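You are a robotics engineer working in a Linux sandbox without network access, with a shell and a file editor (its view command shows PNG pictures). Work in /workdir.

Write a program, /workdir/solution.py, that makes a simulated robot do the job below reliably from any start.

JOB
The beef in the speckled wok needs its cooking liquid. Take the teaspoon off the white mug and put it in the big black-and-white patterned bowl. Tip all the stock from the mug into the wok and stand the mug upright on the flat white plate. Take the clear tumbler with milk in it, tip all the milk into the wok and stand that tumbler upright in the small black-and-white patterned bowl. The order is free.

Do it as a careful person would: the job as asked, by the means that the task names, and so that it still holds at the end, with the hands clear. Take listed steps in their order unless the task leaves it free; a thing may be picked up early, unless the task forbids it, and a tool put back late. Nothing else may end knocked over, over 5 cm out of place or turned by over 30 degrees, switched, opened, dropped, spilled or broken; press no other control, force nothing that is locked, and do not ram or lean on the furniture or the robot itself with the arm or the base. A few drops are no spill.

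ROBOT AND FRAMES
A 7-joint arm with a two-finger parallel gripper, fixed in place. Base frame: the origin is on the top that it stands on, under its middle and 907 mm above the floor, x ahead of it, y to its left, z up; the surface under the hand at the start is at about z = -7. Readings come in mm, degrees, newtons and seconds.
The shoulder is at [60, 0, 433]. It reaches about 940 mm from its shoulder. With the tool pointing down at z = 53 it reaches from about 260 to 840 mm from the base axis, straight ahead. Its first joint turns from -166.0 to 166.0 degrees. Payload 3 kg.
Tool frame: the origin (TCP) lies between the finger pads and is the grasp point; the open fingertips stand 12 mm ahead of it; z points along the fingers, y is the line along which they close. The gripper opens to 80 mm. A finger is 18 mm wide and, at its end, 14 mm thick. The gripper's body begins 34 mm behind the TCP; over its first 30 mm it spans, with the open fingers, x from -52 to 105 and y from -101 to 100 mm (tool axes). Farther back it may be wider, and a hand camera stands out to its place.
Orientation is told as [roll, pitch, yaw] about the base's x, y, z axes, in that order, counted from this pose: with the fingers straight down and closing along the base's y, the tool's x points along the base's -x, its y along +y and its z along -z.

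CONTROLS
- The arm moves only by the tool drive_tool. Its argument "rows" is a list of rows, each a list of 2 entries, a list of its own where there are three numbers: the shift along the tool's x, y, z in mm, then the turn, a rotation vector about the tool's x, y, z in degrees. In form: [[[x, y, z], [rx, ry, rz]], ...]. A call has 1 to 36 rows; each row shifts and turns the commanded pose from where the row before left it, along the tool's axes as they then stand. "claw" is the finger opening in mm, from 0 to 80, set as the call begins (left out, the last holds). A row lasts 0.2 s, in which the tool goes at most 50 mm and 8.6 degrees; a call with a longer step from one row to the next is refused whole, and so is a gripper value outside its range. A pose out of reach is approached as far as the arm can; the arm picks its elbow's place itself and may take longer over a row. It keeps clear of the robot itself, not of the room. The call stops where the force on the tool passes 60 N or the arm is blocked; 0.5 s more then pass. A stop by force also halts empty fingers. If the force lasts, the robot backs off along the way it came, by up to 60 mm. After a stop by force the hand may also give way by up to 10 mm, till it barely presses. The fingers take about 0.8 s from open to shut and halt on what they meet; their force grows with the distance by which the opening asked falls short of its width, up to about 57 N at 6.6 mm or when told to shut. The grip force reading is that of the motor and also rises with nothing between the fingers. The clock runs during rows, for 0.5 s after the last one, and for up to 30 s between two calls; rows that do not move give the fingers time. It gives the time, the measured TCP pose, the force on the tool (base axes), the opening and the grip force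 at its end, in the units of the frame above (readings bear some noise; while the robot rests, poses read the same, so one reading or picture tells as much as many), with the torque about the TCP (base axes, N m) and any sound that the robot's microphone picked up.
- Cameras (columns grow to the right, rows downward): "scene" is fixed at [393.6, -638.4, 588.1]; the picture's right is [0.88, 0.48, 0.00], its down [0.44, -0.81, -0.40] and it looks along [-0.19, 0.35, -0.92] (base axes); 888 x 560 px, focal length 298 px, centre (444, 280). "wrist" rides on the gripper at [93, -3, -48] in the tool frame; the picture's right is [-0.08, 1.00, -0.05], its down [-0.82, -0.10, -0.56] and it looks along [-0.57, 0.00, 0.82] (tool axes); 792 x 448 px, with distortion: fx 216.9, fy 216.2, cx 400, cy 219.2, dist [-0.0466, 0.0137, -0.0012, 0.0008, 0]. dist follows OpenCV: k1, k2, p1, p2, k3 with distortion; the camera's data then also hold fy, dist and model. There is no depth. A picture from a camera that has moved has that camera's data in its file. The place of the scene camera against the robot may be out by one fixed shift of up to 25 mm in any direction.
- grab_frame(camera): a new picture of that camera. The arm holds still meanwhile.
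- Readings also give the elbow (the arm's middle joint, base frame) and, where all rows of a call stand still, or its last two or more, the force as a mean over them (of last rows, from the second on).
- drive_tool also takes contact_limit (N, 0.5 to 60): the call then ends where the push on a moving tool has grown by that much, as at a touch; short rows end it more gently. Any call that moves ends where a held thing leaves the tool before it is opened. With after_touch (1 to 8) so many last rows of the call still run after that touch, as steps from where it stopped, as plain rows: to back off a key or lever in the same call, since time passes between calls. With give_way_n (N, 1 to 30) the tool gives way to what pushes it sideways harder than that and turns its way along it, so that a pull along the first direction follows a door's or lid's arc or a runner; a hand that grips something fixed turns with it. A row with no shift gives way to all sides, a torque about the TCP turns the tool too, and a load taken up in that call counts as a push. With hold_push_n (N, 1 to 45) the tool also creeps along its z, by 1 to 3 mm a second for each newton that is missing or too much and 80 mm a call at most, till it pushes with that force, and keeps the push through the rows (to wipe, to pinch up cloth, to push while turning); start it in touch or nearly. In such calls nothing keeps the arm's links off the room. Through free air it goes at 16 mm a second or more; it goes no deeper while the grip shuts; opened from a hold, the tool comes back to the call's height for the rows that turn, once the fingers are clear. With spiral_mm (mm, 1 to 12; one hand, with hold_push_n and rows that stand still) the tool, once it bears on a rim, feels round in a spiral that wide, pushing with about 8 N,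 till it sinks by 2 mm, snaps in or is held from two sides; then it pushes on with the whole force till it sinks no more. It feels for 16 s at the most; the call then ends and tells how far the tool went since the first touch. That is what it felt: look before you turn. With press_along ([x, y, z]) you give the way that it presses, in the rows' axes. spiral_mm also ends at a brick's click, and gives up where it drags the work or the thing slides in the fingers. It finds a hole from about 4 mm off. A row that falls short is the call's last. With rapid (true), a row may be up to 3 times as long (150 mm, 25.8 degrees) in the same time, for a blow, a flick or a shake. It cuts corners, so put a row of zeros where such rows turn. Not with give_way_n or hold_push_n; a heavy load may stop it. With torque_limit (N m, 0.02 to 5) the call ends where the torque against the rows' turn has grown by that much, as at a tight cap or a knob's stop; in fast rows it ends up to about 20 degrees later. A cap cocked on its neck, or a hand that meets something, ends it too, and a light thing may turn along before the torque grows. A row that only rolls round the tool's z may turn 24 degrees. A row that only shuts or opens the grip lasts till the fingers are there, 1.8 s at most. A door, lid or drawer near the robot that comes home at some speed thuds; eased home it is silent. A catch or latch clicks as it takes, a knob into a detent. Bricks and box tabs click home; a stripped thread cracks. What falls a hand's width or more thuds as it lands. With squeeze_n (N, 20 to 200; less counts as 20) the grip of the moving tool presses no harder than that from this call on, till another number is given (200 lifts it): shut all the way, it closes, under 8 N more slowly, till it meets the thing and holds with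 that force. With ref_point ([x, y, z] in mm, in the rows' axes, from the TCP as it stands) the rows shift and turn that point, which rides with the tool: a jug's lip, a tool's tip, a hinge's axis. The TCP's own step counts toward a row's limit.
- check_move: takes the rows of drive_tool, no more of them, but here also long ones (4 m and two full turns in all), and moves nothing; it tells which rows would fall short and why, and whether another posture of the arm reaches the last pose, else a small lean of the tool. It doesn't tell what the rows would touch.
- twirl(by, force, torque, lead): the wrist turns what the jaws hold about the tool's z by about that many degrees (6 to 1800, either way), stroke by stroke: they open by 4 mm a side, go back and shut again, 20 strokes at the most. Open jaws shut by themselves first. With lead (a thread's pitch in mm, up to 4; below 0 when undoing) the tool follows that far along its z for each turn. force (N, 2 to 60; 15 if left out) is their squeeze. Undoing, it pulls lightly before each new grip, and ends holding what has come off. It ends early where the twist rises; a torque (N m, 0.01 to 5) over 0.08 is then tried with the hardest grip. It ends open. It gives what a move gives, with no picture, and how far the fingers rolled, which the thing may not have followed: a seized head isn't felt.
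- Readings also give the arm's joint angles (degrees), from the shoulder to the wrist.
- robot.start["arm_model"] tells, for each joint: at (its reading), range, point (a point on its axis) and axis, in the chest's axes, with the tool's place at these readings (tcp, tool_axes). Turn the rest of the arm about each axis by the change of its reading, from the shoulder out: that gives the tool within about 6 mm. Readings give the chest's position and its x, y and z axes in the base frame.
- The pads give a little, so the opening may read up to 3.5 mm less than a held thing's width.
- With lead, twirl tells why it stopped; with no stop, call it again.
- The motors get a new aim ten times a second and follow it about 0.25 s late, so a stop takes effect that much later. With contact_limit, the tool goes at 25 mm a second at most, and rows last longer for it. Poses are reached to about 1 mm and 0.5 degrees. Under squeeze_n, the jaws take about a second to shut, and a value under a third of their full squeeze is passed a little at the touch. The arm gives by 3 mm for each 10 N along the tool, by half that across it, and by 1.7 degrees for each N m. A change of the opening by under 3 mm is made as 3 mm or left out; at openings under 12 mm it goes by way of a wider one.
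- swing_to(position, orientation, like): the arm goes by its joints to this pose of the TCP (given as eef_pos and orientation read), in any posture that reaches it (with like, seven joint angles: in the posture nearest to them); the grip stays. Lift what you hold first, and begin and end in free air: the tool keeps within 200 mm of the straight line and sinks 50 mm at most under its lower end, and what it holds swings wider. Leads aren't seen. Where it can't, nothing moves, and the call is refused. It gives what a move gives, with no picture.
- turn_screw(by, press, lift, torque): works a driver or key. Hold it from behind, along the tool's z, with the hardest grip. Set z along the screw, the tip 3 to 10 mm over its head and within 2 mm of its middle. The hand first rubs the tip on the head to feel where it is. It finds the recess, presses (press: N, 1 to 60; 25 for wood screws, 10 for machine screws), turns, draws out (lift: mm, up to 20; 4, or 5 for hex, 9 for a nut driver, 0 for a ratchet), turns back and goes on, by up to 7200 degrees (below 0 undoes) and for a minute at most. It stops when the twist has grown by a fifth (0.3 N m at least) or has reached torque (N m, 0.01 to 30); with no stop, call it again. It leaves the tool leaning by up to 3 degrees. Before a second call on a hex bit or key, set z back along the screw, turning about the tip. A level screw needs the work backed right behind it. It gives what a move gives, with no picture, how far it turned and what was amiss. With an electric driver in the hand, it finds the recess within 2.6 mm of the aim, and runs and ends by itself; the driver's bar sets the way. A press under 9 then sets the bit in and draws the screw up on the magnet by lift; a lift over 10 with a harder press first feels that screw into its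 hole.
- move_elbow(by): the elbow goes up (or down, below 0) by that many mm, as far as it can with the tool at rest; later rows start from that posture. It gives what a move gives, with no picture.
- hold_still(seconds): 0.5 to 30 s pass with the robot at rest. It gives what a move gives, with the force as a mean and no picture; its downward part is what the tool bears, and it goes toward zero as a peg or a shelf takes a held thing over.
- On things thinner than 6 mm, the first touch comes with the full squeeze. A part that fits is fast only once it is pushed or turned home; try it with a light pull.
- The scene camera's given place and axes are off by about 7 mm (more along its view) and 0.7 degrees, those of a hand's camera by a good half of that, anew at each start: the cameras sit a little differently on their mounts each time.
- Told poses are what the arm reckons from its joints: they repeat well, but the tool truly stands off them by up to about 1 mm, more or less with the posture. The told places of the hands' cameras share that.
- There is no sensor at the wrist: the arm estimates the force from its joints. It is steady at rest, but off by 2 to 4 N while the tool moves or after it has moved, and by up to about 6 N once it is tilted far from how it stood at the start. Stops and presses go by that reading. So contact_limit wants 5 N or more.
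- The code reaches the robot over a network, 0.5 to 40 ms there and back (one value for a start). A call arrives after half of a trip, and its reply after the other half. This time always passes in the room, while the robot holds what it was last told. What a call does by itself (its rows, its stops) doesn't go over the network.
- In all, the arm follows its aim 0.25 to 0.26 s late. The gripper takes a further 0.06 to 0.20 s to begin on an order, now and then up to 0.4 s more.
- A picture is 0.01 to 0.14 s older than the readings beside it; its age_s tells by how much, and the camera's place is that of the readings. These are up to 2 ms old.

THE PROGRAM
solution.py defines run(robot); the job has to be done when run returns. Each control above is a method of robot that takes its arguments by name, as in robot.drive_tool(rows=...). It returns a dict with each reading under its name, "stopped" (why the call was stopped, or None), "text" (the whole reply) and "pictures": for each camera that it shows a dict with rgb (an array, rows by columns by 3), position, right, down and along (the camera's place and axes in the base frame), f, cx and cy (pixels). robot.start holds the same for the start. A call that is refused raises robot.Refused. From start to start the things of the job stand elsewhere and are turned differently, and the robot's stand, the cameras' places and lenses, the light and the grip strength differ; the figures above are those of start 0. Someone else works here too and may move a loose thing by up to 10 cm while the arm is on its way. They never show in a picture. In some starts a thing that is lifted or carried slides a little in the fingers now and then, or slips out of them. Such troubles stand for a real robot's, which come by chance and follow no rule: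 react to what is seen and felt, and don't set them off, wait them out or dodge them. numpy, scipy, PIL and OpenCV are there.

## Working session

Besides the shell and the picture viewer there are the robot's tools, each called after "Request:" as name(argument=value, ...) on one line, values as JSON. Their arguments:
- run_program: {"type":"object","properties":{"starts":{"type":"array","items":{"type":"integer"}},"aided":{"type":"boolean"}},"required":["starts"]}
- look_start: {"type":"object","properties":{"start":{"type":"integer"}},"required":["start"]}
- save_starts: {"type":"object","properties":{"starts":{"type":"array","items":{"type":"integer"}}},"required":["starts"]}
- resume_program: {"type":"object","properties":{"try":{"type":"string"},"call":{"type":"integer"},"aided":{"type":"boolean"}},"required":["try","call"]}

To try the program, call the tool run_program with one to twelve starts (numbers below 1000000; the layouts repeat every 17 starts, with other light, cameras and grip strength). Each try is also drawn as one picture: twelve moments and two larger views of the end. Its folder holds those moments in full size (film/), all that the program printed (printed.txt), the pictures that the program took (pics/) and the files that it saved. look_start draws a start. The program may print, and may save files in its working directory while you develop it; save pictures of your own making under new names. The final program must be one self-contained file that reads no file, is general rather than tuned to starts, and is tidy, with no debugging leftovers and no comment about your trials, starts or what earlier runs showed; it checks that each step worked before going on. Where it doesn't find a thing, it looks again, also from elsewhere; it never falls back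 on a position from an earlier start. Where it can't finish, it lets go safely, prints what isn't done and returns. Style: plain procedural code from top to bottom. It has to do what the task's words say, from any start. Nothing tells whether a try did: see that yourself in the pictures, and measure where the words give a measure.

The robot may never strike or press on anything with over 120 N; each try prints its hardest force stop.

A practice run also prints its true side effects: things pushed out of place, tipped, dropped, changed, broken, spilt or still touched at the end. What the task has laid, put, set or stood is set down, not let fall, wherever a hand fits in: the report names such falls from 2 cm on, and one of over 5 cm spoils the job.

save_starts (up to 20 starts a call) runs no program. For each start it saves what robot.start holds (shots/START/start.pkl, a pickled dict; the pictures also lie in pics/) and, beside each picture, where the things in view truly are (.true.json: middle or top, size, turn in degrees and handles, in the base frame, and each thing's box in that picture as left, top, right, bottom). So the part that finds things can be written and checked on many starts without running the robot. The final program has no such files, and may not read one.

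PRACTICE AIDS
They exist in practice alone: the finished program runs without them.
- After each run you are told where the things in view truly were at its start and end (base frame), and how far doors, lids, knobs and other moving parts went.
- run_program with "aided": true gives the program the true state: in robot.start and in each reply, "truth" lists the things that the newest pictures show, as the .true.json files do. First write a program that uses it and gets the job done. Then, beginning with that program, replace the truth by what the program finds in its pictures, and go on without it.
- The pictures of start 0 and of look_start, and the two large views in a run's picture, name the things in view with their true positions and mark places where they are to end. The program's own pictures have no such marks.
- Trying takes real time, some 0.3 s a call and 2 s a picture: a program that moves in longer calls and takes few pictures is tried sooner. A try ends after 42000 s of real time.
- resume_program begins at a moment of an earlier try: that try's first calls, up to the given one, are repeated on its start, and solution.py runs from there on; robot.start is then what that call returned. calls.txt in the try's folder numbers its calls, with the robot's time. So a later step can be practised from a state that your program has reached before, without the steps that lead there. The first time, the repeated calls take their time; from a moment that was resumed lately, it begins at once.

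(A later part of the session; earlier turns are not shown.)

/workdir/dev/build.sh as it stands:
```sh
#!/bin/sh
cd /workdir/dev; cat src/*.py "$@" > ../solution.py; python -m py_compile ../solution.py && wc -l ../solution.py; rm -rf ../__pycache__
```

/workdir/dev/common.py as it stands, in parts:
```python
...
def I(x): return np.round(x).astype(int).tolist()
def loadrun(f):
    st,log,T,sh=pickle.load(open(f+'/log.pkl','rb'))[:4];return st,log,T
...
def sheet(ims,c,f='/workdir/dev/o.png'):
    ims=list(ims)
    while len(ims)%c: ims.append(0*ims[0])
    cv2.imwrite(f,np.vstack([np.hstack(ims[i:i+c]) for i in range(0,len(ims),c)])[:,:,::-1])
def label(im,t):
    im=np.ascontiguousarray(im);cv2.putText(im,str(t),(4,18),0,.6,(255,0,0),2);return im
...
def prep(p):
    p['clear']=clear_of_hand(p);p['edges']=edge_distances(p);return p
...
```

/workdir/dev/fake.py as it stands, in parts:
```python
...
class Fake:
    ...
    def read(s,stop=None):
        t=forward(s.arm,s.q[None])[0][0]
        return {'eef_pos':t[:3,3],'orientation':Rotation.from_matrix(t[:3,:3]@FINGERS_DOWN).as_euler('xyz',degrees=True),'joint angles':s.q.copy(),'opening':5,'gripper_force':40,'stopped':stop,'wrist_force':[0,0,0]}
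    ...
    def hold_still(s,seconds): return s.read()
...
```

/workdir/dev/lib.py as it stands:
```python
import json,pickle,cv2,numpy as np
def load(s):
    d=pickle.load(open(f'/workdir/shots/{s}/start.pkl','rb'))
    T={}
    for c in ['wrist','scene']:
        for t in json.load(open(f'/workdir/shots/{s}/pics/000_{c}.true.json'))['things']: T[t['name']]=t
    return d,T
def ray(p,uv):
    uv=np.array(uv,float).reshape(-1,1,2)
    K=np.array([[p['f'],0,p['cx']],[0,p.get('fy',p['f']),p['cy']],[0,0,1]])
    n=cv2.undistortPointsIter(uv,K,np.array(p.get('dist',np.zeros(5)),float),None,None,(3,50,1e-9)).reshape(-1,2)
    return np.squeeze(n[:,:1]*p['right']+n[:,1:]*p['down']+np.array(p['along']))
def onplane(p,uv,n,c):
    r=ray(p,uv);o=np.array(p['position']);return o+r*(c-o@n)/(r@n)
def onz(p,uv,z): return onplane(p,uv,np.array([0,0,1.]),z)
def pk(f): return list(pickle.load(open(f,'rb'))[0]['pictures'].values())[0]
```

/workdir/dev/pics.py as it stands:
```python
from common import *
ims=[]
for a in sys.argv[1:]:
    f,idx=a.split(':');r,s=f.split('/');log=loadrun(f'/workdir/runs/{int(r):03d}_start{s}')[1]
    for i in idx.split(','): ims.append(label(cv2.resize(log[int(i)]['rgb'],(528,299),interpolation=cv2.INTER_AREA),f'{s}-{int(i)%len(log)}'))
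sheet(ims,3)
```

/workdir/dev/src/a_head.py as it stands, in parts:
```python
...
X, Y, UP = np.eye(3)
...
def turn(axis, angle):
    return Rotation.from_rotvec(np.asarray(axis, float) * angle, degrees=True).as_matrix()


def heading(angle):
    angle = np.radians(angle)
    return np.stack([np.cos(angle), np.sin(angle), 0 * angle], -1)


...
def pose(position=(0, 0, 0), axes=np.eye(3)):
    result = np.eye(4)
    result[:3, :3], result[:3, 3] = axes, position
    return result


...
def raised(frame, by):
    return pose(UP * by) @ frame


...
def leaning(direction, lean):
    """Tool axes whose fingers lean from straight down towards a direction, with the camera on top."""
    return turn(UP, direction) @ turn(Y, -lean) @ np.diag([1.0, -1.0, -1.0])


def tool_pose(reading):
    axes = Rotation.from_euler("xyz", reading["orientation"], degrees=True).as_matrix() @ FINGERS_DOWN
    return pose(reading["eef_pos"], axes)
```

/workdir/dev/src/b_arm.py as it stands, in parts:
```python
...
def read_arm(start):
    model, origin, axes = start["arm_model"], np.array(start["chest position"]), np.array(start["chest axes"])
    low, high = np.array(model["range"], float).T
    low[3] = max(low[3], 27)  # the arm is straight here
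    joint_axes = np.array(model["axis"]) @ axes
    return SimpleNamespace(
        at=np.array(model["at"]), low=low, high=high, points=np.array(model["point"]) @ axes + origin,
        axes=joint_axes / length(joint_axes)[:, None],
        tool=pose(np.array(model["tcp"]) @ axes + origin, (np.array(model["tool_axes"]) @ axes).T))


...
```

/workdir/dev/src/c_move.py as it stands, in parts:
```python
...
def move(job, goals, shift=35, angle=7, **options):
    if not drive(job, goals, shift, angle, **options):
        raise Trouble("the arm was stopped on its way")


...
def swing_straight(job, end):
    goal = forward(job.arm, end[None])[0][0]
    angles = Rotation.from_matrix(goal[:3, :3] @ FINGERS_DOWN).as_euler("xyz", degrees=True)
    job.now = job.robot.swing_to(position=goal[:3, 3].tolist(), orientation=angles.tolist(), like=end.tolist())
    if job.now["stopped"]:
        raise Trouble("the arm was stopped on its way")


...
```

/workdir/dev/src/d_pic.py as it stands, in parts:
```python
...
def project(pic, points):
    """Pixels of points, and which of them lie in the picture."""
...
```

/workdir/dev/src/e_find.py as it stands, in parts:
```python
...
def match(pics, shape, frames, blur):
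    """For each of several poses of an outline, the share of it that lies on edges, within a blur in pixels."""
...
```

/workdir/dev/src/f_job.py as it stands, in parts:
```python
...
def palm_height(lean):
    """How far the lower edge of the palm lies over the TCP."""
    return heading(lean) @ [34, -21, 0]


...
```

Request:
run_program(starts=[12,13,16], aided=true)

```text
start 12: the program ran to its end; ended at 118 s after 72 calls; force stops 0; side effects: none; picture: runs/015_start12/film.png
truly, at the start (base frame, mm): teaspoon middle [688.0, -446.0, 94.0], turned 157.0 degrees; serving bowl middle [928.0, -83.0, 35.0], turned 68.0 degrees; mug middle [671.0, -439.0, 40.0], turned 157.0 degrees; speckled wok middle [386.0, -458.0, 51.0], turned 143.0 degrees; side plate middle [832.0, -328.0, 3.0], turned -170.0 degrees; tumbler middle [642.0, -274.0, 39.0], turned 168.0 degrees; cereal bowl middle [715.0, -101.0, 22.0], turned 64.0 degrees; left zone key middle [376.0, -305.0, -2.0], slid to -0.0 (shut 0.0, open 2.0); minus key middle [282.0, -295.0, -2.0], slid to -0.0 (shut 0.0, open 2.0)
truly, at the end (base frame, mm): teaspoon middle [910.0, -78.0, 20.0], turned 168.0 degrees; serving bowl middle [928.0, -83.0, 35.0], turned 68.0 degrees; mug middle [818.0, -334.0, 46.0], turned -166.0 degrees; speckled wok middle [386.0, -458.0, 51.0], turned 143.0 degrees; side plate middle [832.0, -328.0, 3.0], turned -170.0 degrees; tumbler middle [720.0, -106.0, 51.0], turned 179.0 degrees; cereal bowl middle [721.0, -107.0, 22.0], turned 64.0 degrees; sweet soy bottle middle [815.0, -506.0, 84.0], turned 134.0 degrees; measuring jug middle [1049.0, -290.0, 65.0], turned 49.0 degrees; lid middle [931.0, -480.0, 47.0], turned 116.0 degrees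; salt jar middle [931.0, -480.0, 22.0], turned 116.0 degrees; sunflower oil bottle middle [715.0, -593.0, 129.0], turned -137.0 degrees; lid middle [715.0, -593.0, 260.0], turned -137.0 degrees; lid middle [852.0, -636.0, 136.0], turned 132.0 degrees; canister middle [852.0, -636.0, 60.0], turned 132.0 degrees; top left unit drawer middle [1124.0, -237.0, -128.0], slid to 0.0 (shut 0.0, open 475.0)
truly, parts that move: left zone key slides from 0 (shut) to 2 (open) mm: -0 at the start, -0 to -0 on the way, -0 at the end; minus key slides from 0 (shut) to 2 (open) mm: -0 at the start, -0 to -0 on the way, -0 at the end; plus key slides from 0 (shut) to 2 (open) mm: -0 at the start, -0 to -0 on the way, -0 at the end; right zone key slides from 0 (shut) to 2 (open) mm: -0 at the start, -0 to -0 on the way, -0 at the end; top hob unit pan drawer slides from 0 (shut) to 475 (open) mm: 0 at the start, 0 to 0 on the way, 0 at the end; top left unit drawer slides from 0 (shut) to 475 (open) mm: 0 at the start, 0 to 0 on the way, 0 at the end; second left unit drawer slides from 0 (shut) to 475 (open) mm: 0 at the start, 0 to 0 on the way, 0 at the end

start 13: the program ran to its end; ended at 122 s after 76 calls; force stops 0; side effects: none; picture: runs/015_start13/film.png
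truly, at the start (base frame, mm): teaspoon middle [262.0, -794.0, 101.0], turned 153.0 degrees; serving bowl middle [686.0, -640.0, 42.0], turned 133.0 degrees; mug middle [246.0, -785.0, 47.0], turned 153.0 degrees; speckled wok middle [33.0, -575.0, 58.0], turned 78.0 degrees; side plate middle [449.0, -758.0, 10.0], turned 140.0 degrees; tumbler middle [345.0, -631.0, 46.0], turned 144.0 degrees; cereal bowl middle [458.0, -434.0, 29.0], turned 119.0 degrees
truly, at the end (base frame, mm): teaspoon middle [680.0, -623.0, 27.0], turned 112.0 degrees; serving bowl middle [686.0, -640.0, 42.0], turned 133.0 degrees; mug middle [434.0, -762.0, 53.0], turned -172.0 degrees; speckled wok middle [33.0, -575.0, 58.0], turned 78.0 degrees; side plate middle [449.0, -758.0, 10.0], turned 140.0 degrees; tumbler middle [460.0, -437.0, 58.0], turned 115.0 degrees; cereal bowl middle [460.0, -437.0, 29.0], turned 119.0 degrees; measuring jug middle [594.0, -901.0, 72.0], turned 23.0 degrees; lid middle [325.0, -942.0, 178.0], turned 147.0 degrees; sweet soy bottle middle [325.0, -942.0, 91.0], turned 147.0 degrees; lid middle [393.0, -999.0, 54.0], turned 90.0 degrees; salt jar middle [393.0, -999.0, 29.0], turned 90.0 degrees; sunflower oil bottle middle [213.0, -945.0, 136.0], turned 114.0 degrees; lid middle [213.0, -945.0, 267.0], turned 114.0 degrees; lid middle [287.0, -1045.0, 143.0], turned 135.0 degrees; canister middle [287.0, -1045.0, 67.0], turned 135.0 degrees
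truly, parts that move: top hob unit pan drawer slides from 0 (shut) to 475 (open) mm: 0 at the start, 0 to 0 on the way, 0 at the end; left zone key slides from 0 (shut) to 2 (open) mm: -0 at the start, -0 to -0 on the way, -0 at the end; minus key slides from 0 (shut) to 2 (open) mm: -0 at the start, -0 to -0 on the way, -0 at the end; top left unit drawer slides from 0 (shut) to 475 (open) mm: 0 at the start, 0 to 0 on the way, 0 at the end

start 16: the program ran to its end; ended at 116 s after 69 calls; force stops 0; side effects: none; picture: runs/015_start16/film.png
truly, at the start (base frame, mm): teaspoon middle [312.0, -777.0, 98.0], turned 133.0 degrees; serving bowl middle [713.0, -593.0, 40.0], turned 136.0 degrees; mug middle [300.0, -763.0, 45.0], turned 133.0 degrees; speckled wok middle [72.0, -573.0, 55.0], turned 74.0 degrees; side plate middle [502.0, -722.0, 7.0], turned 156.0 degrees; tumbler middle [401.0, -600.0, 43.0], turned 144.0 degrees; cereal bowl middle [448.0, -348.0, 26.0], turned -34.0 degrees
truly, at the end (base frame, mm): teaspoon middle [707.0, -574.0, 25.0], turned 118.0 degrees; serving bowl middle [713.0, -593.0, 40.0], turned 136.0 degrees; mug middle [488.0, -729.0, 51.0], turned -158.0 degrees; speckled wok middle [72.0, -573.0, 55.0], turned 74.0 degrees; side plate middle [502.0, -722.0, 7.0], turned 156.0 degrees; tumbler middle [449.0, -350.0, 56.0], turned 93.0 degrees; cereal bowl middle [449.0, -350.0, 26.0], turned -34.0 degrees; measuring jug middle [625.0, -881.0, 70.0], turned -17.0 degrees; sweet soy bottle middle [408.0, -906.0, 89.0], turned 113.0 degrees; lid middle [489.0, -1007.0, 51.0], turned 118.0 degrees; salt jar middle [489.0, -1007.0, 26.0], turned 118.0 degrees; sunflower oil bottle middle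 [225.0, -915.0, 134.0], turned 126.0 degrees; lid middle [366.0, -1016.0, 140.0], turned 134.0 degrees; canister middle [366.0, -1016.0, 65.0], turned 134.0 degrees; lid middle [225.0, -915.0, 265.0], turned 126.0 degrees; top left unit drawer middle [791.0, -837.0, -124.0], slid to 0.0 (shut 0.0, open 475.0)
truly, parts that move: top hob unit pan drawer slides from 0 (shut) to 475 (open) mm: 0 at the start, 0 to 0 on the way, 0 at the end; left zone key slides from 0 (shut) to 2 (open) mm: -0 at the start, -0 to -0 on the way, -0 at the end; minus key slides from 0 (shut) to 2 (open) mm: -0 at the start, -0 to -0 on the way, -0 at the end; top left unit drawer slides from 0 (shut) to 475 (open) mm: 0 at the start, 0 to 0 on the way, 0 at the end
```

```bash
cd /workdir/dev && cp ../solution.py v1_wrap.py; sed -n '/^pic 8/,$p' ../runs/015_start12/trace.txt | cut -c1-200; grep -h REFUS ../runs/015*/trace.txt; python pics.py 15/12:11,12,13,14,15,16,17,18,19,20,21,22
```

```text
pic 8
    best 0 of 48 ease 3 cost 0 None
38.6 drive rows=9 [ 664.6 -223.9  136.3] q[  19   49  -36  113   11   14 -130] F[ 3.1 -1.7  1.1] op 35.2/0.0  
pic 9
    rim tumbler 0 [ 642.8 -273.9   84.7] 1.015 0.67
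40.1 drive rows=4 claw=32 [ 677.9 -257.9  108.3] q[  12   55  -33  106   13   14 -133] F[1.  0.2 0.4] op 32.2/0.1  
42.2 drive rows=2 contact_limit=8 [ 677.  -257.6   67.6] q[  11   60  -31  103   12   12 -132] F[ 1.8 -1.1  0.2] op 32.2/0.0  
pic 10
    rim tumbler 0 [ 643.5 -274.1   84.7] 1.020 0.54
43.7 drive rows=2 claw=0 [ 676.9 -257.5   67.6] q[  11   60  -31  103   12   12 -132] F[ 1.2 -1.6  0.5] op 4.6/52.3  
  TRUE tumbler [ 645 -274   39  170    0]
45.0 drive rows=4 [ 677.8 -258.    92.5] q[  11   57  -32  105   11   13 -132] F[ 1.4 -2.8 -2.7] op 4.6/51.9  
  TRUE tumbler [ 645 -275   64  170    0]
pic 11
    in hand 0.56 [ 0.2  0.9 -0.6] [ 0.2  3.1 -0. ]
46.7 drive rows=5 [ 676.6 -257.8  191.3] q[  17   45  -38  111    9   20 -134] F[ 3.7 -1.  -3.3] op 4.6/51.8  
  TRUE tumbler [ 644 -274  162  170    0]
    best 0 of 3 ease 3 cost 0 None
49.5 drive rows=10 [ 539.6 -490.3  190.8] q[  -1   60  -50   90   22   53 -100] F[ 0.9  0.9 -1.4] op 4.5/52.4  
  TRUE tumbler [ 512 -468  162  104    0]
pic 12
    in hand 0.55 [ 0.3  1.1 -1.1] [-0.3  2.3  0. ]
    rim wok 0 [ 460.4 -510.9   85.5] 0.996 0.56
52.4 drive rows=11 [ 538.6 -512.3  202.5] q[ -31   48  -28   88   60   62 -116] F[ 2.1 -0.4 -1. ] op 4.5/52.5  
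  TRUE tumbler [ 543 -470  184   94   55]
57.5 drive rows=23 [ 486.9 -532.3  187.1] q[ -61   53   -7   98  107   87 -152] F[ 3.7 -2.1 -4.9] op 4.3/51.8  
  TRUE tumbler [ 512 -494  196  109  111]
60.1 hold_ seconds=2 [ 486.6 -532.4  186.8] q[ -61   53   -7   98  107   87 -152] F[ 3.3 -2.3 -4.8] op 4.3/51.9  
pic 13
    in hand 0.56 [ 0.   1.1 -0.5] [ 0.2 -0.7  0. ]
64.0 drive rows=16 [ 541.  -489.9  191.6] q[ -1  60 -50  89  22  53 -99] F[-0.2 -1.4 -0.8] op 3.9/51.9  
  TRUE tumbler [ 511 -469  161  102    8]
    best 3 of 9 ease 25 cost 0 None
67.3 drive rows=14 [703.9 -52.  188.2] q[  36   43  -39  114    4   22 -123] F[ 1.5 -2.1 -2.5] op 3.6/51.5  
  TRUE tumbler [679 -80 159 180  13]
pic 14
    in hand 0.57 [-0.1  1.  -1.3] [  0.6 -10.5   0. ]
    rim small bowl 0 [ 714.9 -100.7   49.4] 0.990 0.63
69.4 drive rows=7 [745.  -78.1  91.3] q[  26   59  -31   99    8   18 -125] F[ 1.  -1.7 -2.7] op 3.5/52.1  
  TRUE tumbler [ 721 -107   61 -180   15]
71.5 drive rows=12 contact_limit=6 [745.6 -79.6  81.9] q[  25   60  -31   98    8   18 -124] F[ 2.1  0.9 -2.9] op 3.5/52.0 stopped in row 8: the force on the tool changed by as much as was asked; the 
  TRUE tumbler [ 721 -108   52  180   14]
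  TRUE cereal bowl [ 721 -107   22   64    0]
72.9 drive rows=2 claw=26 [745.6 -79.6  81.8] q[  25   60  -31   98    8   18 -124] F[ 1.9  0.7 -1.5] op 26.5/0.2  
  TRUE tumbler [ 720 -106   51  179    8]
74.6 drive rows=6 [726.4 -45.2 147.6] q[  33   50  -35  107    4   21 -121] F[ 2.7 -1.7 -0.6] op 26.5/0.2  
pic 15
    rim tumbler 0 [ 719.3 -101.3   98.9] 0.983 0.66
    best 9 of 42 ease 16 cost 8 [  11.5   69.2  -44.    91.    65.7   12.2 -188.1]
79.4 swing  [ 695.2 -387.6  138.4] q[   9   67  -40   92   60   10 -186] F[ 1.4 -0.2  1. ] op 26.5/0.0  
pic 16
    rim mug 0 [ 688.4 -445.5   87.8] 1.004 0.61
80.8 drive rows=4 claw=32 [ 718.2 -424.1  110.7] q[   3   76  -42   79   56   14 -180] F[ 1.1 -1.2  1.1] op 32.5/0.0  
82.7 drive rows=1 contact_limit=8 [ 719.3 -424.3   78.1] q[   2   80  -41   75   59   13 -180] F[2.3 0.8 0.3] op 32.5/0.1  
pic 17
    rim mug 0 [ 687.7 -446.9   87.8] 0.983 0.51
84.2 drive rows=2 claw=0 [ 719.  -425.    78.3] q[   2   80  -41   75   58   12 -180] F[ 0.9 -2.4  0.3] op 6.3/52.0  
  TRUE mug [ 673 -442   41  161    1]
85.3 drive rows=3 [ 719.2 -423.7  102.3] q[   3   77  -42   78   58   14 -181] F[ 2.8 -3.  -3.8] op 6.3/52.0  
  TRUE mug [ 673 -441   65  162    1]
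pic 18
    in hand 0.45 [ 2.4 -0.2  1.2] [1.7 1.9 0. ]
87.0 drive rows=5 [ 719.7 -423.8  196.4] q[   8   66  -47   86   55   19 -182] F[ 2.3 -1.9 -4.8] op 6.2/51.9  
  TRUE mug [ 673 -441  159  162    1]
    best 0 of 3 ease 14 cost 0 None
89.9 drive rows=11 [ 539.8 -485.4  199.4] q[  16   81  -73   92   46   57 -111] F[ 2.   0.  -3.3] op 6.2/52.4  
  TRUE mug [ 509 -447  162   89    1]
pic 19
    in hand 0.62 [ 3.1  0.3 -1.5] [-1.1 -0.2 -0. ]
    rim wok 0 [ 459.2 -512.9   85.5] 0.983 0.53
92.8 drive rows=11 [ 531.5 -514.8  204.5] q[ -11   59  -55   88   73   71 -117] F[ 1.2  0.3 -3.6] op 6.2/52.0  
  TRUE mug [ 542 -455  193   81   55]
98.0 drive rows=23 [ 480.5 -533.7  183. ] q[ -37   55  -34  103  120   91 -145] F[ 2.6 -2.6 -4.4] op 6.2/51.9  
  TRUE mug [ 506 -484  210  124  116]
100.6 hold_ seconds=2 [ 480.6 -533.5  182.9] q[ -37   55  -34  103  120   91 -145] F[ 3.  -2.5 -4.3] op 6.2/51.9  
pic 20
    in hand 0.60 [ 3.2  1.1 -0.5] [-0.7  0.4 -0. ]
104.7 drive rows=17 [ 539.1 -488.1  197.8] q[  15   81  -72   92   46   56 -111] F[ 0.9  0.1 -3.6] op 6.2/51.8  
  TRUE mug [ 509 -450  160   90    1]
    best 6 of 9 ease 25 cost 0 [ -13.1   52.2   -8.5   89.2   15.4    4.4 -188.8]
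107.1 swing  [ 709.1 -458.8  298.8] q[  11   62  -57   87   36   26 -142] F[ 3.8 -0.1 -3.1] op 6.0/52.0  
  TRUE mug [ 666 -457  254  136    8]
109.3 swing  [ 797.9 -293.3  197.6] q[ -14   52   -8   89   13    5 -187] F[ 0.7 -3.  -4.9] op 6.0/51.7  
  TRUE mug [ 767 -332  160 -166    1]
pic 21
    in hand 0.42 [ 1.7 -0.6 -0.4] [1.2 2.1 0. ]
    rim plate 0 [ 832.2 -327.9   12.6] 0.991 0.59
111.4 drive rows=7 [ 847.1 -294.4   98. ] q[ -14   75   -9   62   10    9 -181] F[ 3.6 -0.6 -1.2] op 6.0/51.6  
  TRUE mug [ 817 -333   60 -166    1]
113.9 drive rows=12 contact_limit=6 [ 847.6 -294.4   84.9] q[ -14   77   -9   60   10    9 -180] F[ 2.8 -0.6 -1.3] op 6.0/52.0 stopped in row 10: the force on the tool changed by as much as was asked;
  TRUE mug [ 818 -333   47 -166    1]
115.4 drive rows=2 claw=26 [ 847.6 -294.4   84.9] q[ -14   77   -9   60   10    9 -180] F[ 2.9 -0.4  0. ] op 26.1/0.1  
117.6 drive rows=8 [ 805.5 -275.1  147.4] q[ -13   59   -7   86    8    1 -181] F[ 3.5  0.7 -0.8] op 26.1/0.0  
pic 22
    rim mug 0 [ 836.4 -328.3   95.7] 0.991 0.64
REFUSED swing_to it found no way there; nothing moved
REFUSED swing_to it found no way there; nothing moved
REFUSED swing_to it found no way there; nothing moved
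REFUSED swing_to it found no way there; nothing moved
REFUSED swing_to it found no way there; nothing moved
```

View /workdir/dev/o.png

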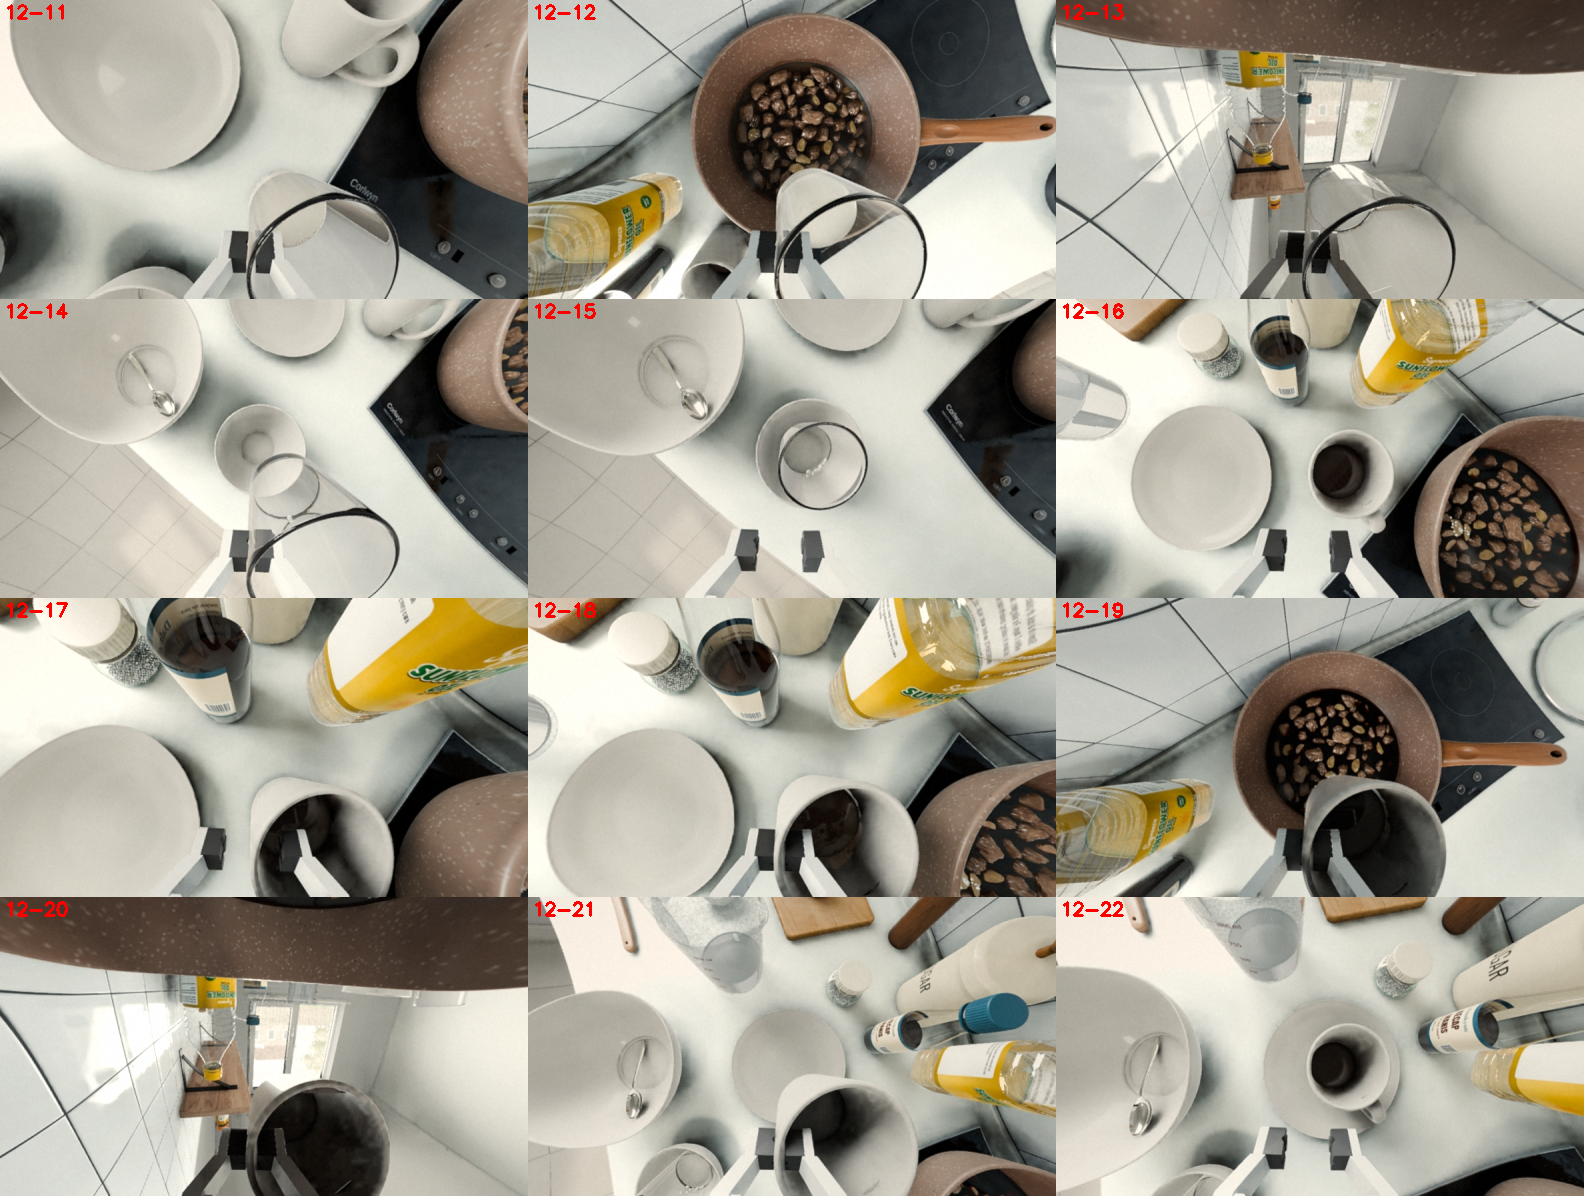

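```bash
cd /workdir/dev && cat > tr.py <<'E'
import sys,re,glob
# compact trace: python tr.py RUN START [from] [to]
f=glob.glob('/workdir/runs/%03d_start%s*/trace.txt'%(int(sys.argv[1]),sys.argv[2]));f=min(f,key=len)
a,b=[float(x) for x in (sys.argv[3:]+['0','9999'][len(sys.argv)-3:])];t=0;o=''
for l in open(f):
    m=re.match(r'(\d+\.\d) ',l)
    if m: t=float(m[1])
    if not a<=t<=b: continue
    l=re.sub(r' +',' ',l.strip()).replace('[ ','[');l=re.sub(r'stopped in row (\d+): the force on the tool changed.*',r'TOUCH\1',l)
    if 'swing' not in l: l=re.sub(r'q\[.*?\] ','',l)
    if 'TOUCH' not in l: l=re.sub(r'F\[.*?\] ','',l)
    o+=('\n' if m else ' | ')+l[:150].replace('drive rows=','d').replace('contact_limit','cl')
print(o)
E
python tr.py 15 13 24 82; python tr.py 15 16 40 76; python - <<'E'
from common import *
for s in (12,13,16):
    T=loadrun(f'/workdir/runs/015_start{s}')[2]
    print(s,[(n,T[n]['tilt'],T[n]['foot_top_z']) for n in('tumbler','mug','cereal bowl')]);
print(T['tumbler'],T['mug'])
E
```

```text
25.8 swing [417.9 -692.6 213.7] q[-74 50 10 82 47 36 35] op 27.2/47.5 | TRUE teaspoon [462 -676 198 -157 31] | REFUSED swing_to it found no way there; nothing moved | REFUSED swing_to it found no way there; nothing moved | REFUSED swing_to it found no way there; nothing moved | REFUSED swing_to it found no way there; nothing moved | REFUSED swing_to it found no way there; nothing moved
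32.0 swing [479.1 -693.4 208.9] q[-53 53 -7 80 13 20 -47] op 27.2/47.9 | TRUE teaspoon [460 -700 164 11 70]
34.9 swing [660. -577.6 162.9] q[-36 63 -12 72 -28 12 -127] op 27.2/47.9 | TRUE teaspoon [680 -622 152 114 8] | pic 6 | rim big bowl 0 [688.2 -640.4 85.4] 1.005 0.69
36.7 d6 [660.6 -578.9 83.4] op 27.2/47.5 | TRUE teaspoon [679 -620 61 114 22]
38.4 d6 cl=6 [660.7 -580.6 67.2] op 27.2/48.2 | TRUE teaspoon [679 -621 45 114 22] | pic 7
39.7 d2 claw=35.2 [660.7 -580.6 67.3] op 35.3/0.1 | TRUE teaspoon [680 -623 27 112 14]
41.4 d6 [660.5 -580.7 163.7] op 35.3/0.1 | pic 8 | best 0 of 48 ease 10 cost 0 None
43.8 d8 [396.1 -606.9 144.1] op 35.3/0.1 | pic 9 | rim tumbler 0 [345.8 -632.1 92.3] 1.001 0.71
45.2 d4 claw=32 [382.1 -642.4 115.7] op 32.2/0.2
47.4 d2 cl=8 [382.5 -642.8 76. ] op 32.2/0.2 | pic 10 | rim tumbler 0 [345.6 -633.5 92.3] 1.001 0.55
48.8 d2 claw=0 [382.5 -642.7 75.8] op 4.8/47.2 | TRUE tumbler [347 -634 46 147 0]
50.1 d4 [382.8 -642.3 100.6] op 4.8/47.7 | TRUE tumbler [347 -633 71 147 1] | pic 11 | in hand 0.59 [1.5 1.8 -1.9] [-1.6 2.1 -0. ]
51.8 d5 [382.7 -641.9 196.9] op 4.8/48.2 | TRUE tumbler [347 -633 167 147 1] | best 0 of 3 ease 11 cost 0 None
54.4 d10 [89.4 -702. 198. ] op 4.8/47.9 | TRUE tumbler [83 -666 168 81 0] | pic 12 | in hand 0.63 [1. 1.7 -2.2] [-1.6 2.5 0. ] | rim wok 0 [12.8 -663. 91.5] 1.010 0.57
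57.3 d11 [71. -712.3 206.7] op 4.8/48.3 | TRUE tumbler [103 -682 189 67 55]
62.4 d23 [20.9 -697.4 193.4] op 4.8/47.5 | TRUE tumbler [64 -683 205 63 115]
64.9 hold_ seconds=2 [20.8 -697.3 192.7] op 4.8/47.8 | pic 13 | in hand 0.64 [1.3 1.7 -2.2] [-1.8 2.3 0. ]
68.7 d16 [88.4 -698.1 196.5] op 4.8/48.2 | TRUE tumbler [82 -662 167 81 0] | best 0 of 9 ease 9 cost 0 None
72.3 d15 [505.3 -418.9 198.4] op 4.5/47.6 | TRUE tumbler [480 -392 169 115 0] | pic 14 | in hand 0.64 [1. 1.6 -1.7] [-1.2 3. -0. ] | rim small bowl 0 [459.3 -435.6 58.4] 1.003 0.74
74.3 d7 [484.8 -463.6 100.2] op 4.5/48.3 | TRUE tumbler [459 -437 70 115 0]
76.7 d11 cl=6 [485.5 -463.8 87.8] F[-2. 1.8 2.7] op 4.5/48.0 TOUCH9 | TRUE tumbler [460 -437 58 115 1] | TRUE cereal bowl [460 -437 29 119 0]
78.0 d2 claw=26 [485.5 -463.8 87.7] op 25.5/0.0
79.9 d7 [514. -441.1 156.8] op 25.5/0.1 | pic 15 | rim tumbler 0 [460.7 -438.3 104.9] 1.001 0.71 | best 9 of 30 ease 15 cost 8 [-46.1 64.1 -29.9 83.6 17.6 9.3 -155.4]

40.3 d2 cl=8 [438.1 -593.7 71.9] op 32.0/0.1 | pic 10 | rim tumbler 0 [401.9 -600.5 88.1] 1.002 0.59
41.8 d2 claw=0 [438.5 -593.3 71.8] op 5.0/47.3 | TRUE tumbler [403 -600 43 145 0]
43.1 d4 [438.2 -593.3 95.8] op 5.0/47.0 | TRUE tumbler [402 -600 68 144 1] | pic 11 | in hand 0.57 [0.1 1.6 -0.4] [-0.4 4.1 -0. ]
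44.8 d5 [439.4 -592.7 194. ] op 5.0/46.4 | TRUE tumbler [403 -599 166 144 1] | best 0 of 3 ease 0 cost 0 None
47.8 d12 [127.6 -681.9 194.9] op 5.0/47.2 | TRUE tumbler [114 -648 167 66 0] | pic 12 | in hand 0.62 [0.1 1. -1.5] [-1.4 2.9 0. ] | rim wok 0 [50. -658.7 88. ] 1.007 0.43
50.9 d12 [113.6 -701.5 204.4] op 5.0/46.8 | TRUE tumbler [139 -667 188 54 54]
56.0 d23 [60.4 -691.3 189. ] op 5.0/47.2 | TRUE tumbler [102 -673 200 81 114]
58.5 hold_ seconds=2 [60.5 -691.3 188.8] op 5.0/46.6 | pic 13 | in hand 0.65 [0.5 1.4 -0.6] [-1.6 0.5 0. ]
63.4 d17 [132.2 -681. 194.1] op 5.0/47.1 | TRUE tumbler [118 -647 166 66 2] | best 0 of 9 ease 13 cost 0 None
66.9 d15 [491.3 -325.2 194. ] op 5.0/47.1 | TRUE tumbler [463 -302 166 93 2] | pic 14 | in hand 0.62 [0. 1.3 -0.1] [-0.6 1.5 0. ] | rim small bowl 0 [448.3 -347.7 53. ] 0.992 0.75
69.0 d7 [477.1 -373.5 94.6] op 5.0/47.1 | TRUE tumbler [449 -350 66 93 2]
71.1 d11 cl=6 [476.8 -373.5 83.7] F[0.7 0. -3. ] op 5.0/47.4 TOUCH8 | TRUE tumbler [449 -350 56 93 2] | TRUE cereal bowl [449 -350 26 -34 0]
72.5 d2 claw=26 [476.7 -373.4 83.7] op 25.7/0.1
74.2 d6 [503.3 -348.5 151.2] op 25.7/0.0 | pic 15 | rim tumbler 0 [449.7 -349.7 100.6] 1.005 0.70 | best 3 of 36 ease 2 cost 8 None
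12 [('tumbler', 8, [-2.0, 104.0]), ('mug', 0, [-1.0, 94.0]), ('cereal bowl', 0, [-7.0, 51.0])]
13 [('tumbler', 1, [12.0, 105.0]), ('mug', 0, [6.0, 101.0]), ('cereal bowl', 0, [0.0, 57.0])]
16 [('tumbler', 2, [8.0, 103.0]), ('mug', 0, [3.0, 98.0]), ('cereal bowl', 0, [-3.0, 55.0])]
{'name': 'tumbler', 'centre': [449.0, -350.0, 56.0], 'size': [80.0, 78.0, 92.0], 'yaw': 93.0, 'tilt': 2, 'foot_top_z': [8.0, 103.0]} {'name': 'mug', 'centre': [488.0, -729.0, 51.0], 'size': [116.0, 78.0, 95.0], 'yaw': -158.0, 'tilt': 0, 'foot_top_z': [3.0, 98.0], 'handles': [[438.0, -749.0, 59.0]]}
```

```bash
cd /workdir/dev && grep -n swing ../runs/015_start13/calls.txt | head -4; cat > x2.py <<'E'


def run(robot):
    job=SimpleNamespace(robot=robot,now=robot.start,arm=ARM())
    end=np.array([-35.5,63.6,-13.1,72.1,-25.4,11.6,-128.9]);out=[]
    a=np.array(job.now['joint angles']);done=0
    for k in range(4):
        for sh in np.arange(1,done+.01,-.1):
            try: swing_straight(job,a+(end-a)*sh);out.append('%.1f ok %s'%(sh,np.round(job.now['joint angles']).astype(int).tolist()));done=sh;break
            except robot.Refused as e: out.append('%.1f no'%sh)
    print(out)
E
python - <<'E'
from common import *
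d,T=load(13)
s=open('x2.py').read().replace('ARM()','read_arm(%r)'%{k:(np.array(d[k]).tolist() if k!='arm_model' else d[k]) for k in('arm_model','chest position','chest axes')})
open('x2.py','w').write(s)
E
./build.sh x2.py
```

```text
1:1 2.2 s swing_to
2:2 5.1 s swing_to
10:10 17.5 s swing_to
16:16 25.8 s swing_to
944 ../solution.py
```

Request:
resume_program(try="015_start13", call=16)

```text
start 13: the program ran to its end; ended at 32 s after 7 calls; force stops 0; side effects: teaspoon is still touched; picture: runs/016_start13/film.png
truly, at the start (base frame, mm): teaspoon middle [262.0, -794.0, 101.0], turned 153.0 degrees; serving bowl middle [686.0, -640.0, 42.0], turned 133.0 degrees; mug middle [246.0, -785.0, 47.0], turned 153.0 degrees; speckled wok middle [33.0, -575.0, 58.0], turned 78.0 degrees; side plate middle [449.0, -758.0, 10.0], turned 140.0 degrees; tumbler middle [345.0, -631.0, 46.0], turned 144.0 degrees; cereal bowl middle [458.0, -434.0, 29.0], turned 119.0 degrees
truly, at the end (base frame, mm): teaspoon middle [680.0, -622.0, 153.0], turned 114.0 degrees; serving bowl middle [686.0, -640.0, 42.0], turned 133.0 degrees; mug middle [246.0, -785.0, 47.0], turned 153.0 degrees; speckled wok middle [33.0, -575.0, 58.0], turned 78.0 degrees; side plate middle [449.0, -758.0, 10.0], turned 140.0 degrees; tumbler middle [345.0, -631.0, 46.0], turned 144.0 degrees; cereal bowl middle [458.0, -434.0, 29.0], turned 119.0 degrees; measuring jug middle [594.0, -901.0, 72.0], turned 23.0 degrees; top left unit drawer middle [729.0, -892.0, -121.0], slid to 0.0 (shut 0.0, open 475.0)
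truly, parts that move: top hob unit pan drawer slides from 0 (shut) to 475 (open) mm: 0 at the start, 0 to 0 on the way, 0 at the end; top left unit drawer slides from 0 (shut) to 475 (open) mm: 0 at the start, 0 to 0 on the way, 0 at the end
['1.0 no', '0.9 no', '0.8 no', '0.7 no', '0.6 no', '0.5 ok [-56, 57, 0, 77, 9, 24, -46]', '1.0 ok [-36, 64, -12, 72, -28, 12, -127]']
```

```bash
cd /workdir/dev && cat > t18.py <<'E'
from common import *
ims=[]
for s,i,n in [(13,11,'tumbler'),(13,12,'tumbler'),(13,14,'tumbler'),(12,14,'tumbler'),(13,18,'mug'),(16,19,'mug'),(12,21,'mug'),(16,21,'mug')]:
    st,log,T=loadrun(f'/workdir/runs/015_start{s}');p=prep(log[i]);t=p['truth'][n];c=np.array([*t['centre'][:2],t['centre'][2]+t['size'][2]/2])-(19*heading(t['yaw']) if n=='mug' else 0)
    im=p['rgb'].copy();im[p['edges'].min(0)==0]=[255,0,0];im=cv2.resize(im[208:448,340:620],None,fx=1.6,fy=1.6,interpolation=cv2.INTER_AREA)
    for r,z in((39.5,0),(33 if n=='tumbler' else 36,-t['size'][2])):
        for u in project(p,c+heading(np.arange(0,360,15))*r+UP*z)[0]: cv2.circle(im,tuple(I((u+.5-[340,208])*1.6-.5)),2,(0,200,0),-1)
    ims.append(im)
sheet(ims,4)
E
python t18.py
```

```text
(no output)
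```

View /workdir/dev/o.png

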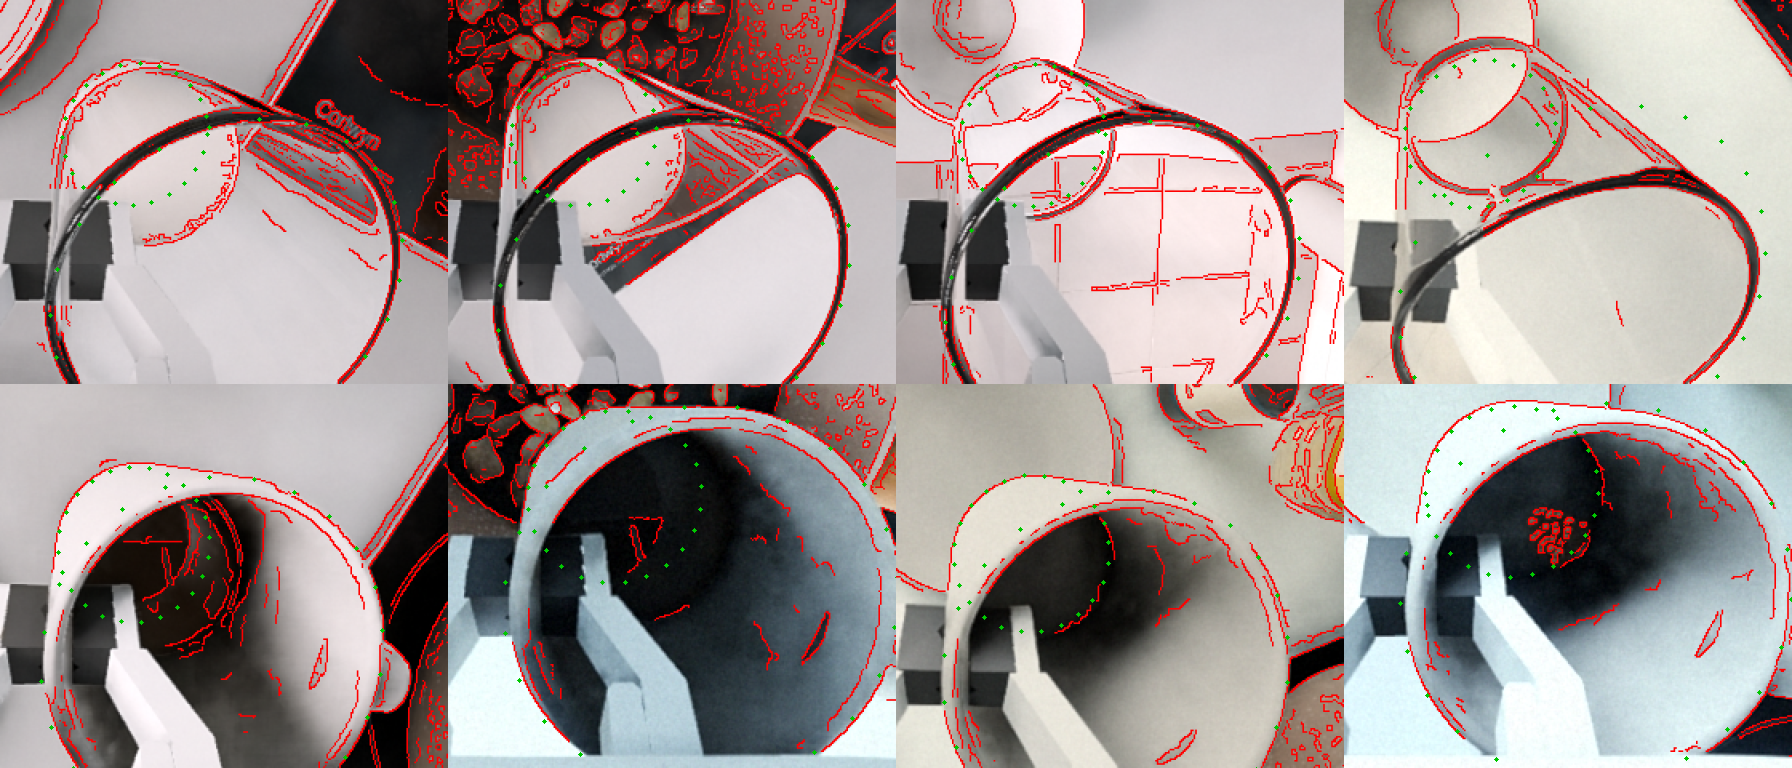

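```bash
cd /workdir/dev && cat > t19.py <<'E'
from common import *
ims=[]
for s in (12,13,16):
    st,log,T=loadrun(f'/workdir/runs/015_start{s}')
    for i,n in((16,'mug'),(20,'mug'),(21,'mug'),(22,'mug'),(15,'tumbler')):
        p=log[i];t=p['truth'][n];c=np.array(t['centre'])-(19*heading(t['yaw']) if n=='mug' and i!=20 else 0)
        u=project(p,c)[0];h=(100 if i in(20,21) else 65)
        im=cv2.getRectSubPix(p['rgb'],(2*h,2*h),(float(u[0]),float(u[1])));im=cv2.resize(im,(330,330),interpolation=cv2.INTER_CUBIC)
        if n=='mug': im=np.uint8(255*(im/255)**.45)
        ims.append(label(im,f'{s}-{i}'))
sheet(ims,5)
E
python t19.py; python tr.py 15 16 86 106
```

```text
87.4 d5 [347.2 -788.7 201.1] op 6.3/46.7 | TRUE mug [300 -764 167 133 0] | best 0 of 3 ease 2 cost 0 None
89.8 d9 [124.6 -691.7 199.9] op 6.3/46.9 | TRUE mug [122 -639 165 73 1] | pic 19 | in hand 0.59 [2.7 0.3 1.5] [0. 2.9 0. ] | rim wok 0 [49.5 -660.7 88. ] 0.994 0.52
92.7 d11 [104.6 -705.4 207. ] op 6.3/47.4 | TRUE mug [146 -660 192 64 55]
97.5 d21 [55.6 -690. 185.7] op 6.3/47.0 | TRUE mug [107 -659 206 71 115]
100.1 hold_ seconds=2 [55.1 -690.2 185.6] op 6.3/47.3 | pic 20 | in hand 0.57 [2.8 1.3 3.4] [0.9 1.7 -0. ]
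104.1 d16 [124.4 -693.1 200.1] op 6.3/47.2 | TRUE mug [121 -640 165 74 2] | best 7 of 9 ease 19 cost 0 None
```

View /workdir/dev/o.png

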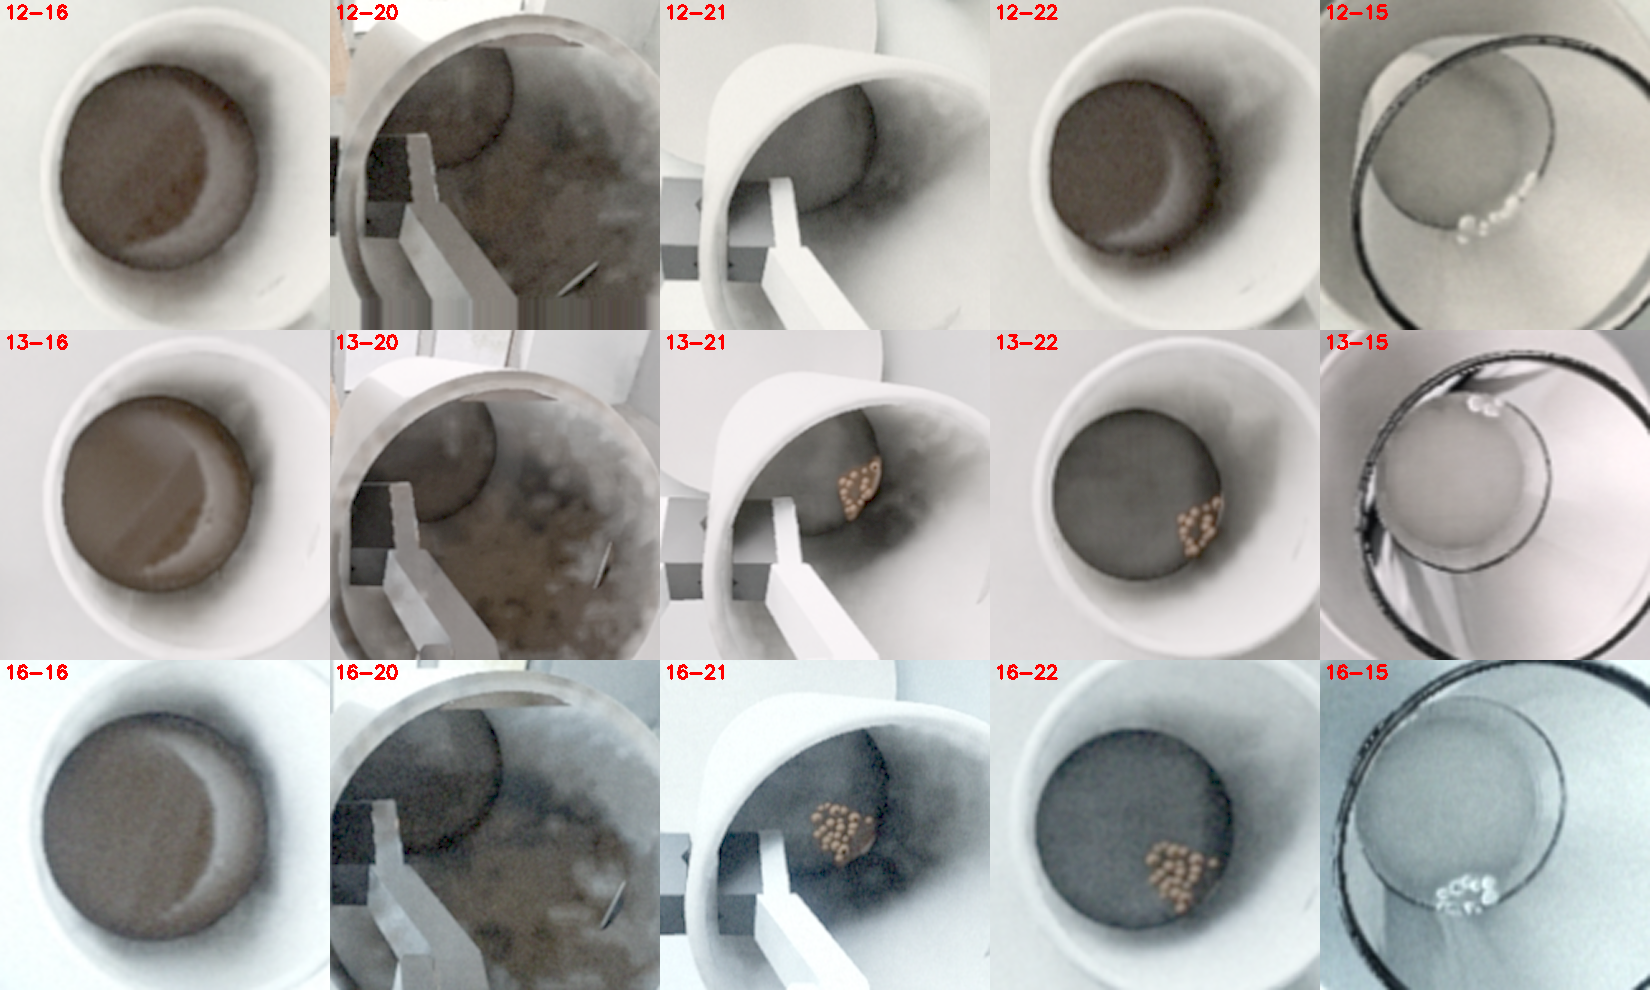

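```bash
cd /workdir/dev && grep -n hold_still ../runs/015_start12/calls.txt; cat > x3.py <<'E'


import pickle
def run(robot):
    job=SimpleNamespace(robot=robot,now=robot.start);P=[]
    def snap(): P.append(robot.grab_frame(camera='wrist')['pictures']['wrist']['rgb'])
    t0=tool_pose(job.now);pinch=pose([0,37,5-palm_height(35)],turn(X,-2)@leaning(0,35));lip=t0@np.linalg.inv(pinch)@pose(X*39)
    more=lambda a,up:raised(lip@pose(axes=turn(Y,a))@np.linalg.inv(lip)@t0,up)
    snap();job.now=robot.hold_still(seconds=8);snap()
    move(job,[more(15,25)],12,3);job.now=robot.hold_still(seconds=3);snap();print(job.now['joint angles'])
    move(job,[more(30,45)],12,3);job.now=robot.hold_still(seconds=3);snap();print(job.now['joint angles'])
    move(job,[more(0,0)],12,5);snap()
    move(job,[more(-25,0)],12,5);snap()
    move(job,[more(-60,35)],12,5);snap()
    move(job,[more(-115,65)],12,5);snap();job.now=robot.hold_still(seconds=4);snap();job.now=robot.hold_still(seconds=6);snap()
    pickle.dump(P,open('P.pkl','wb'))
E
./build.sh x3.py
```

```text
39:39 60.1 s hold_still
62:62 100.6 s hold_still
949 ../solution.py
```

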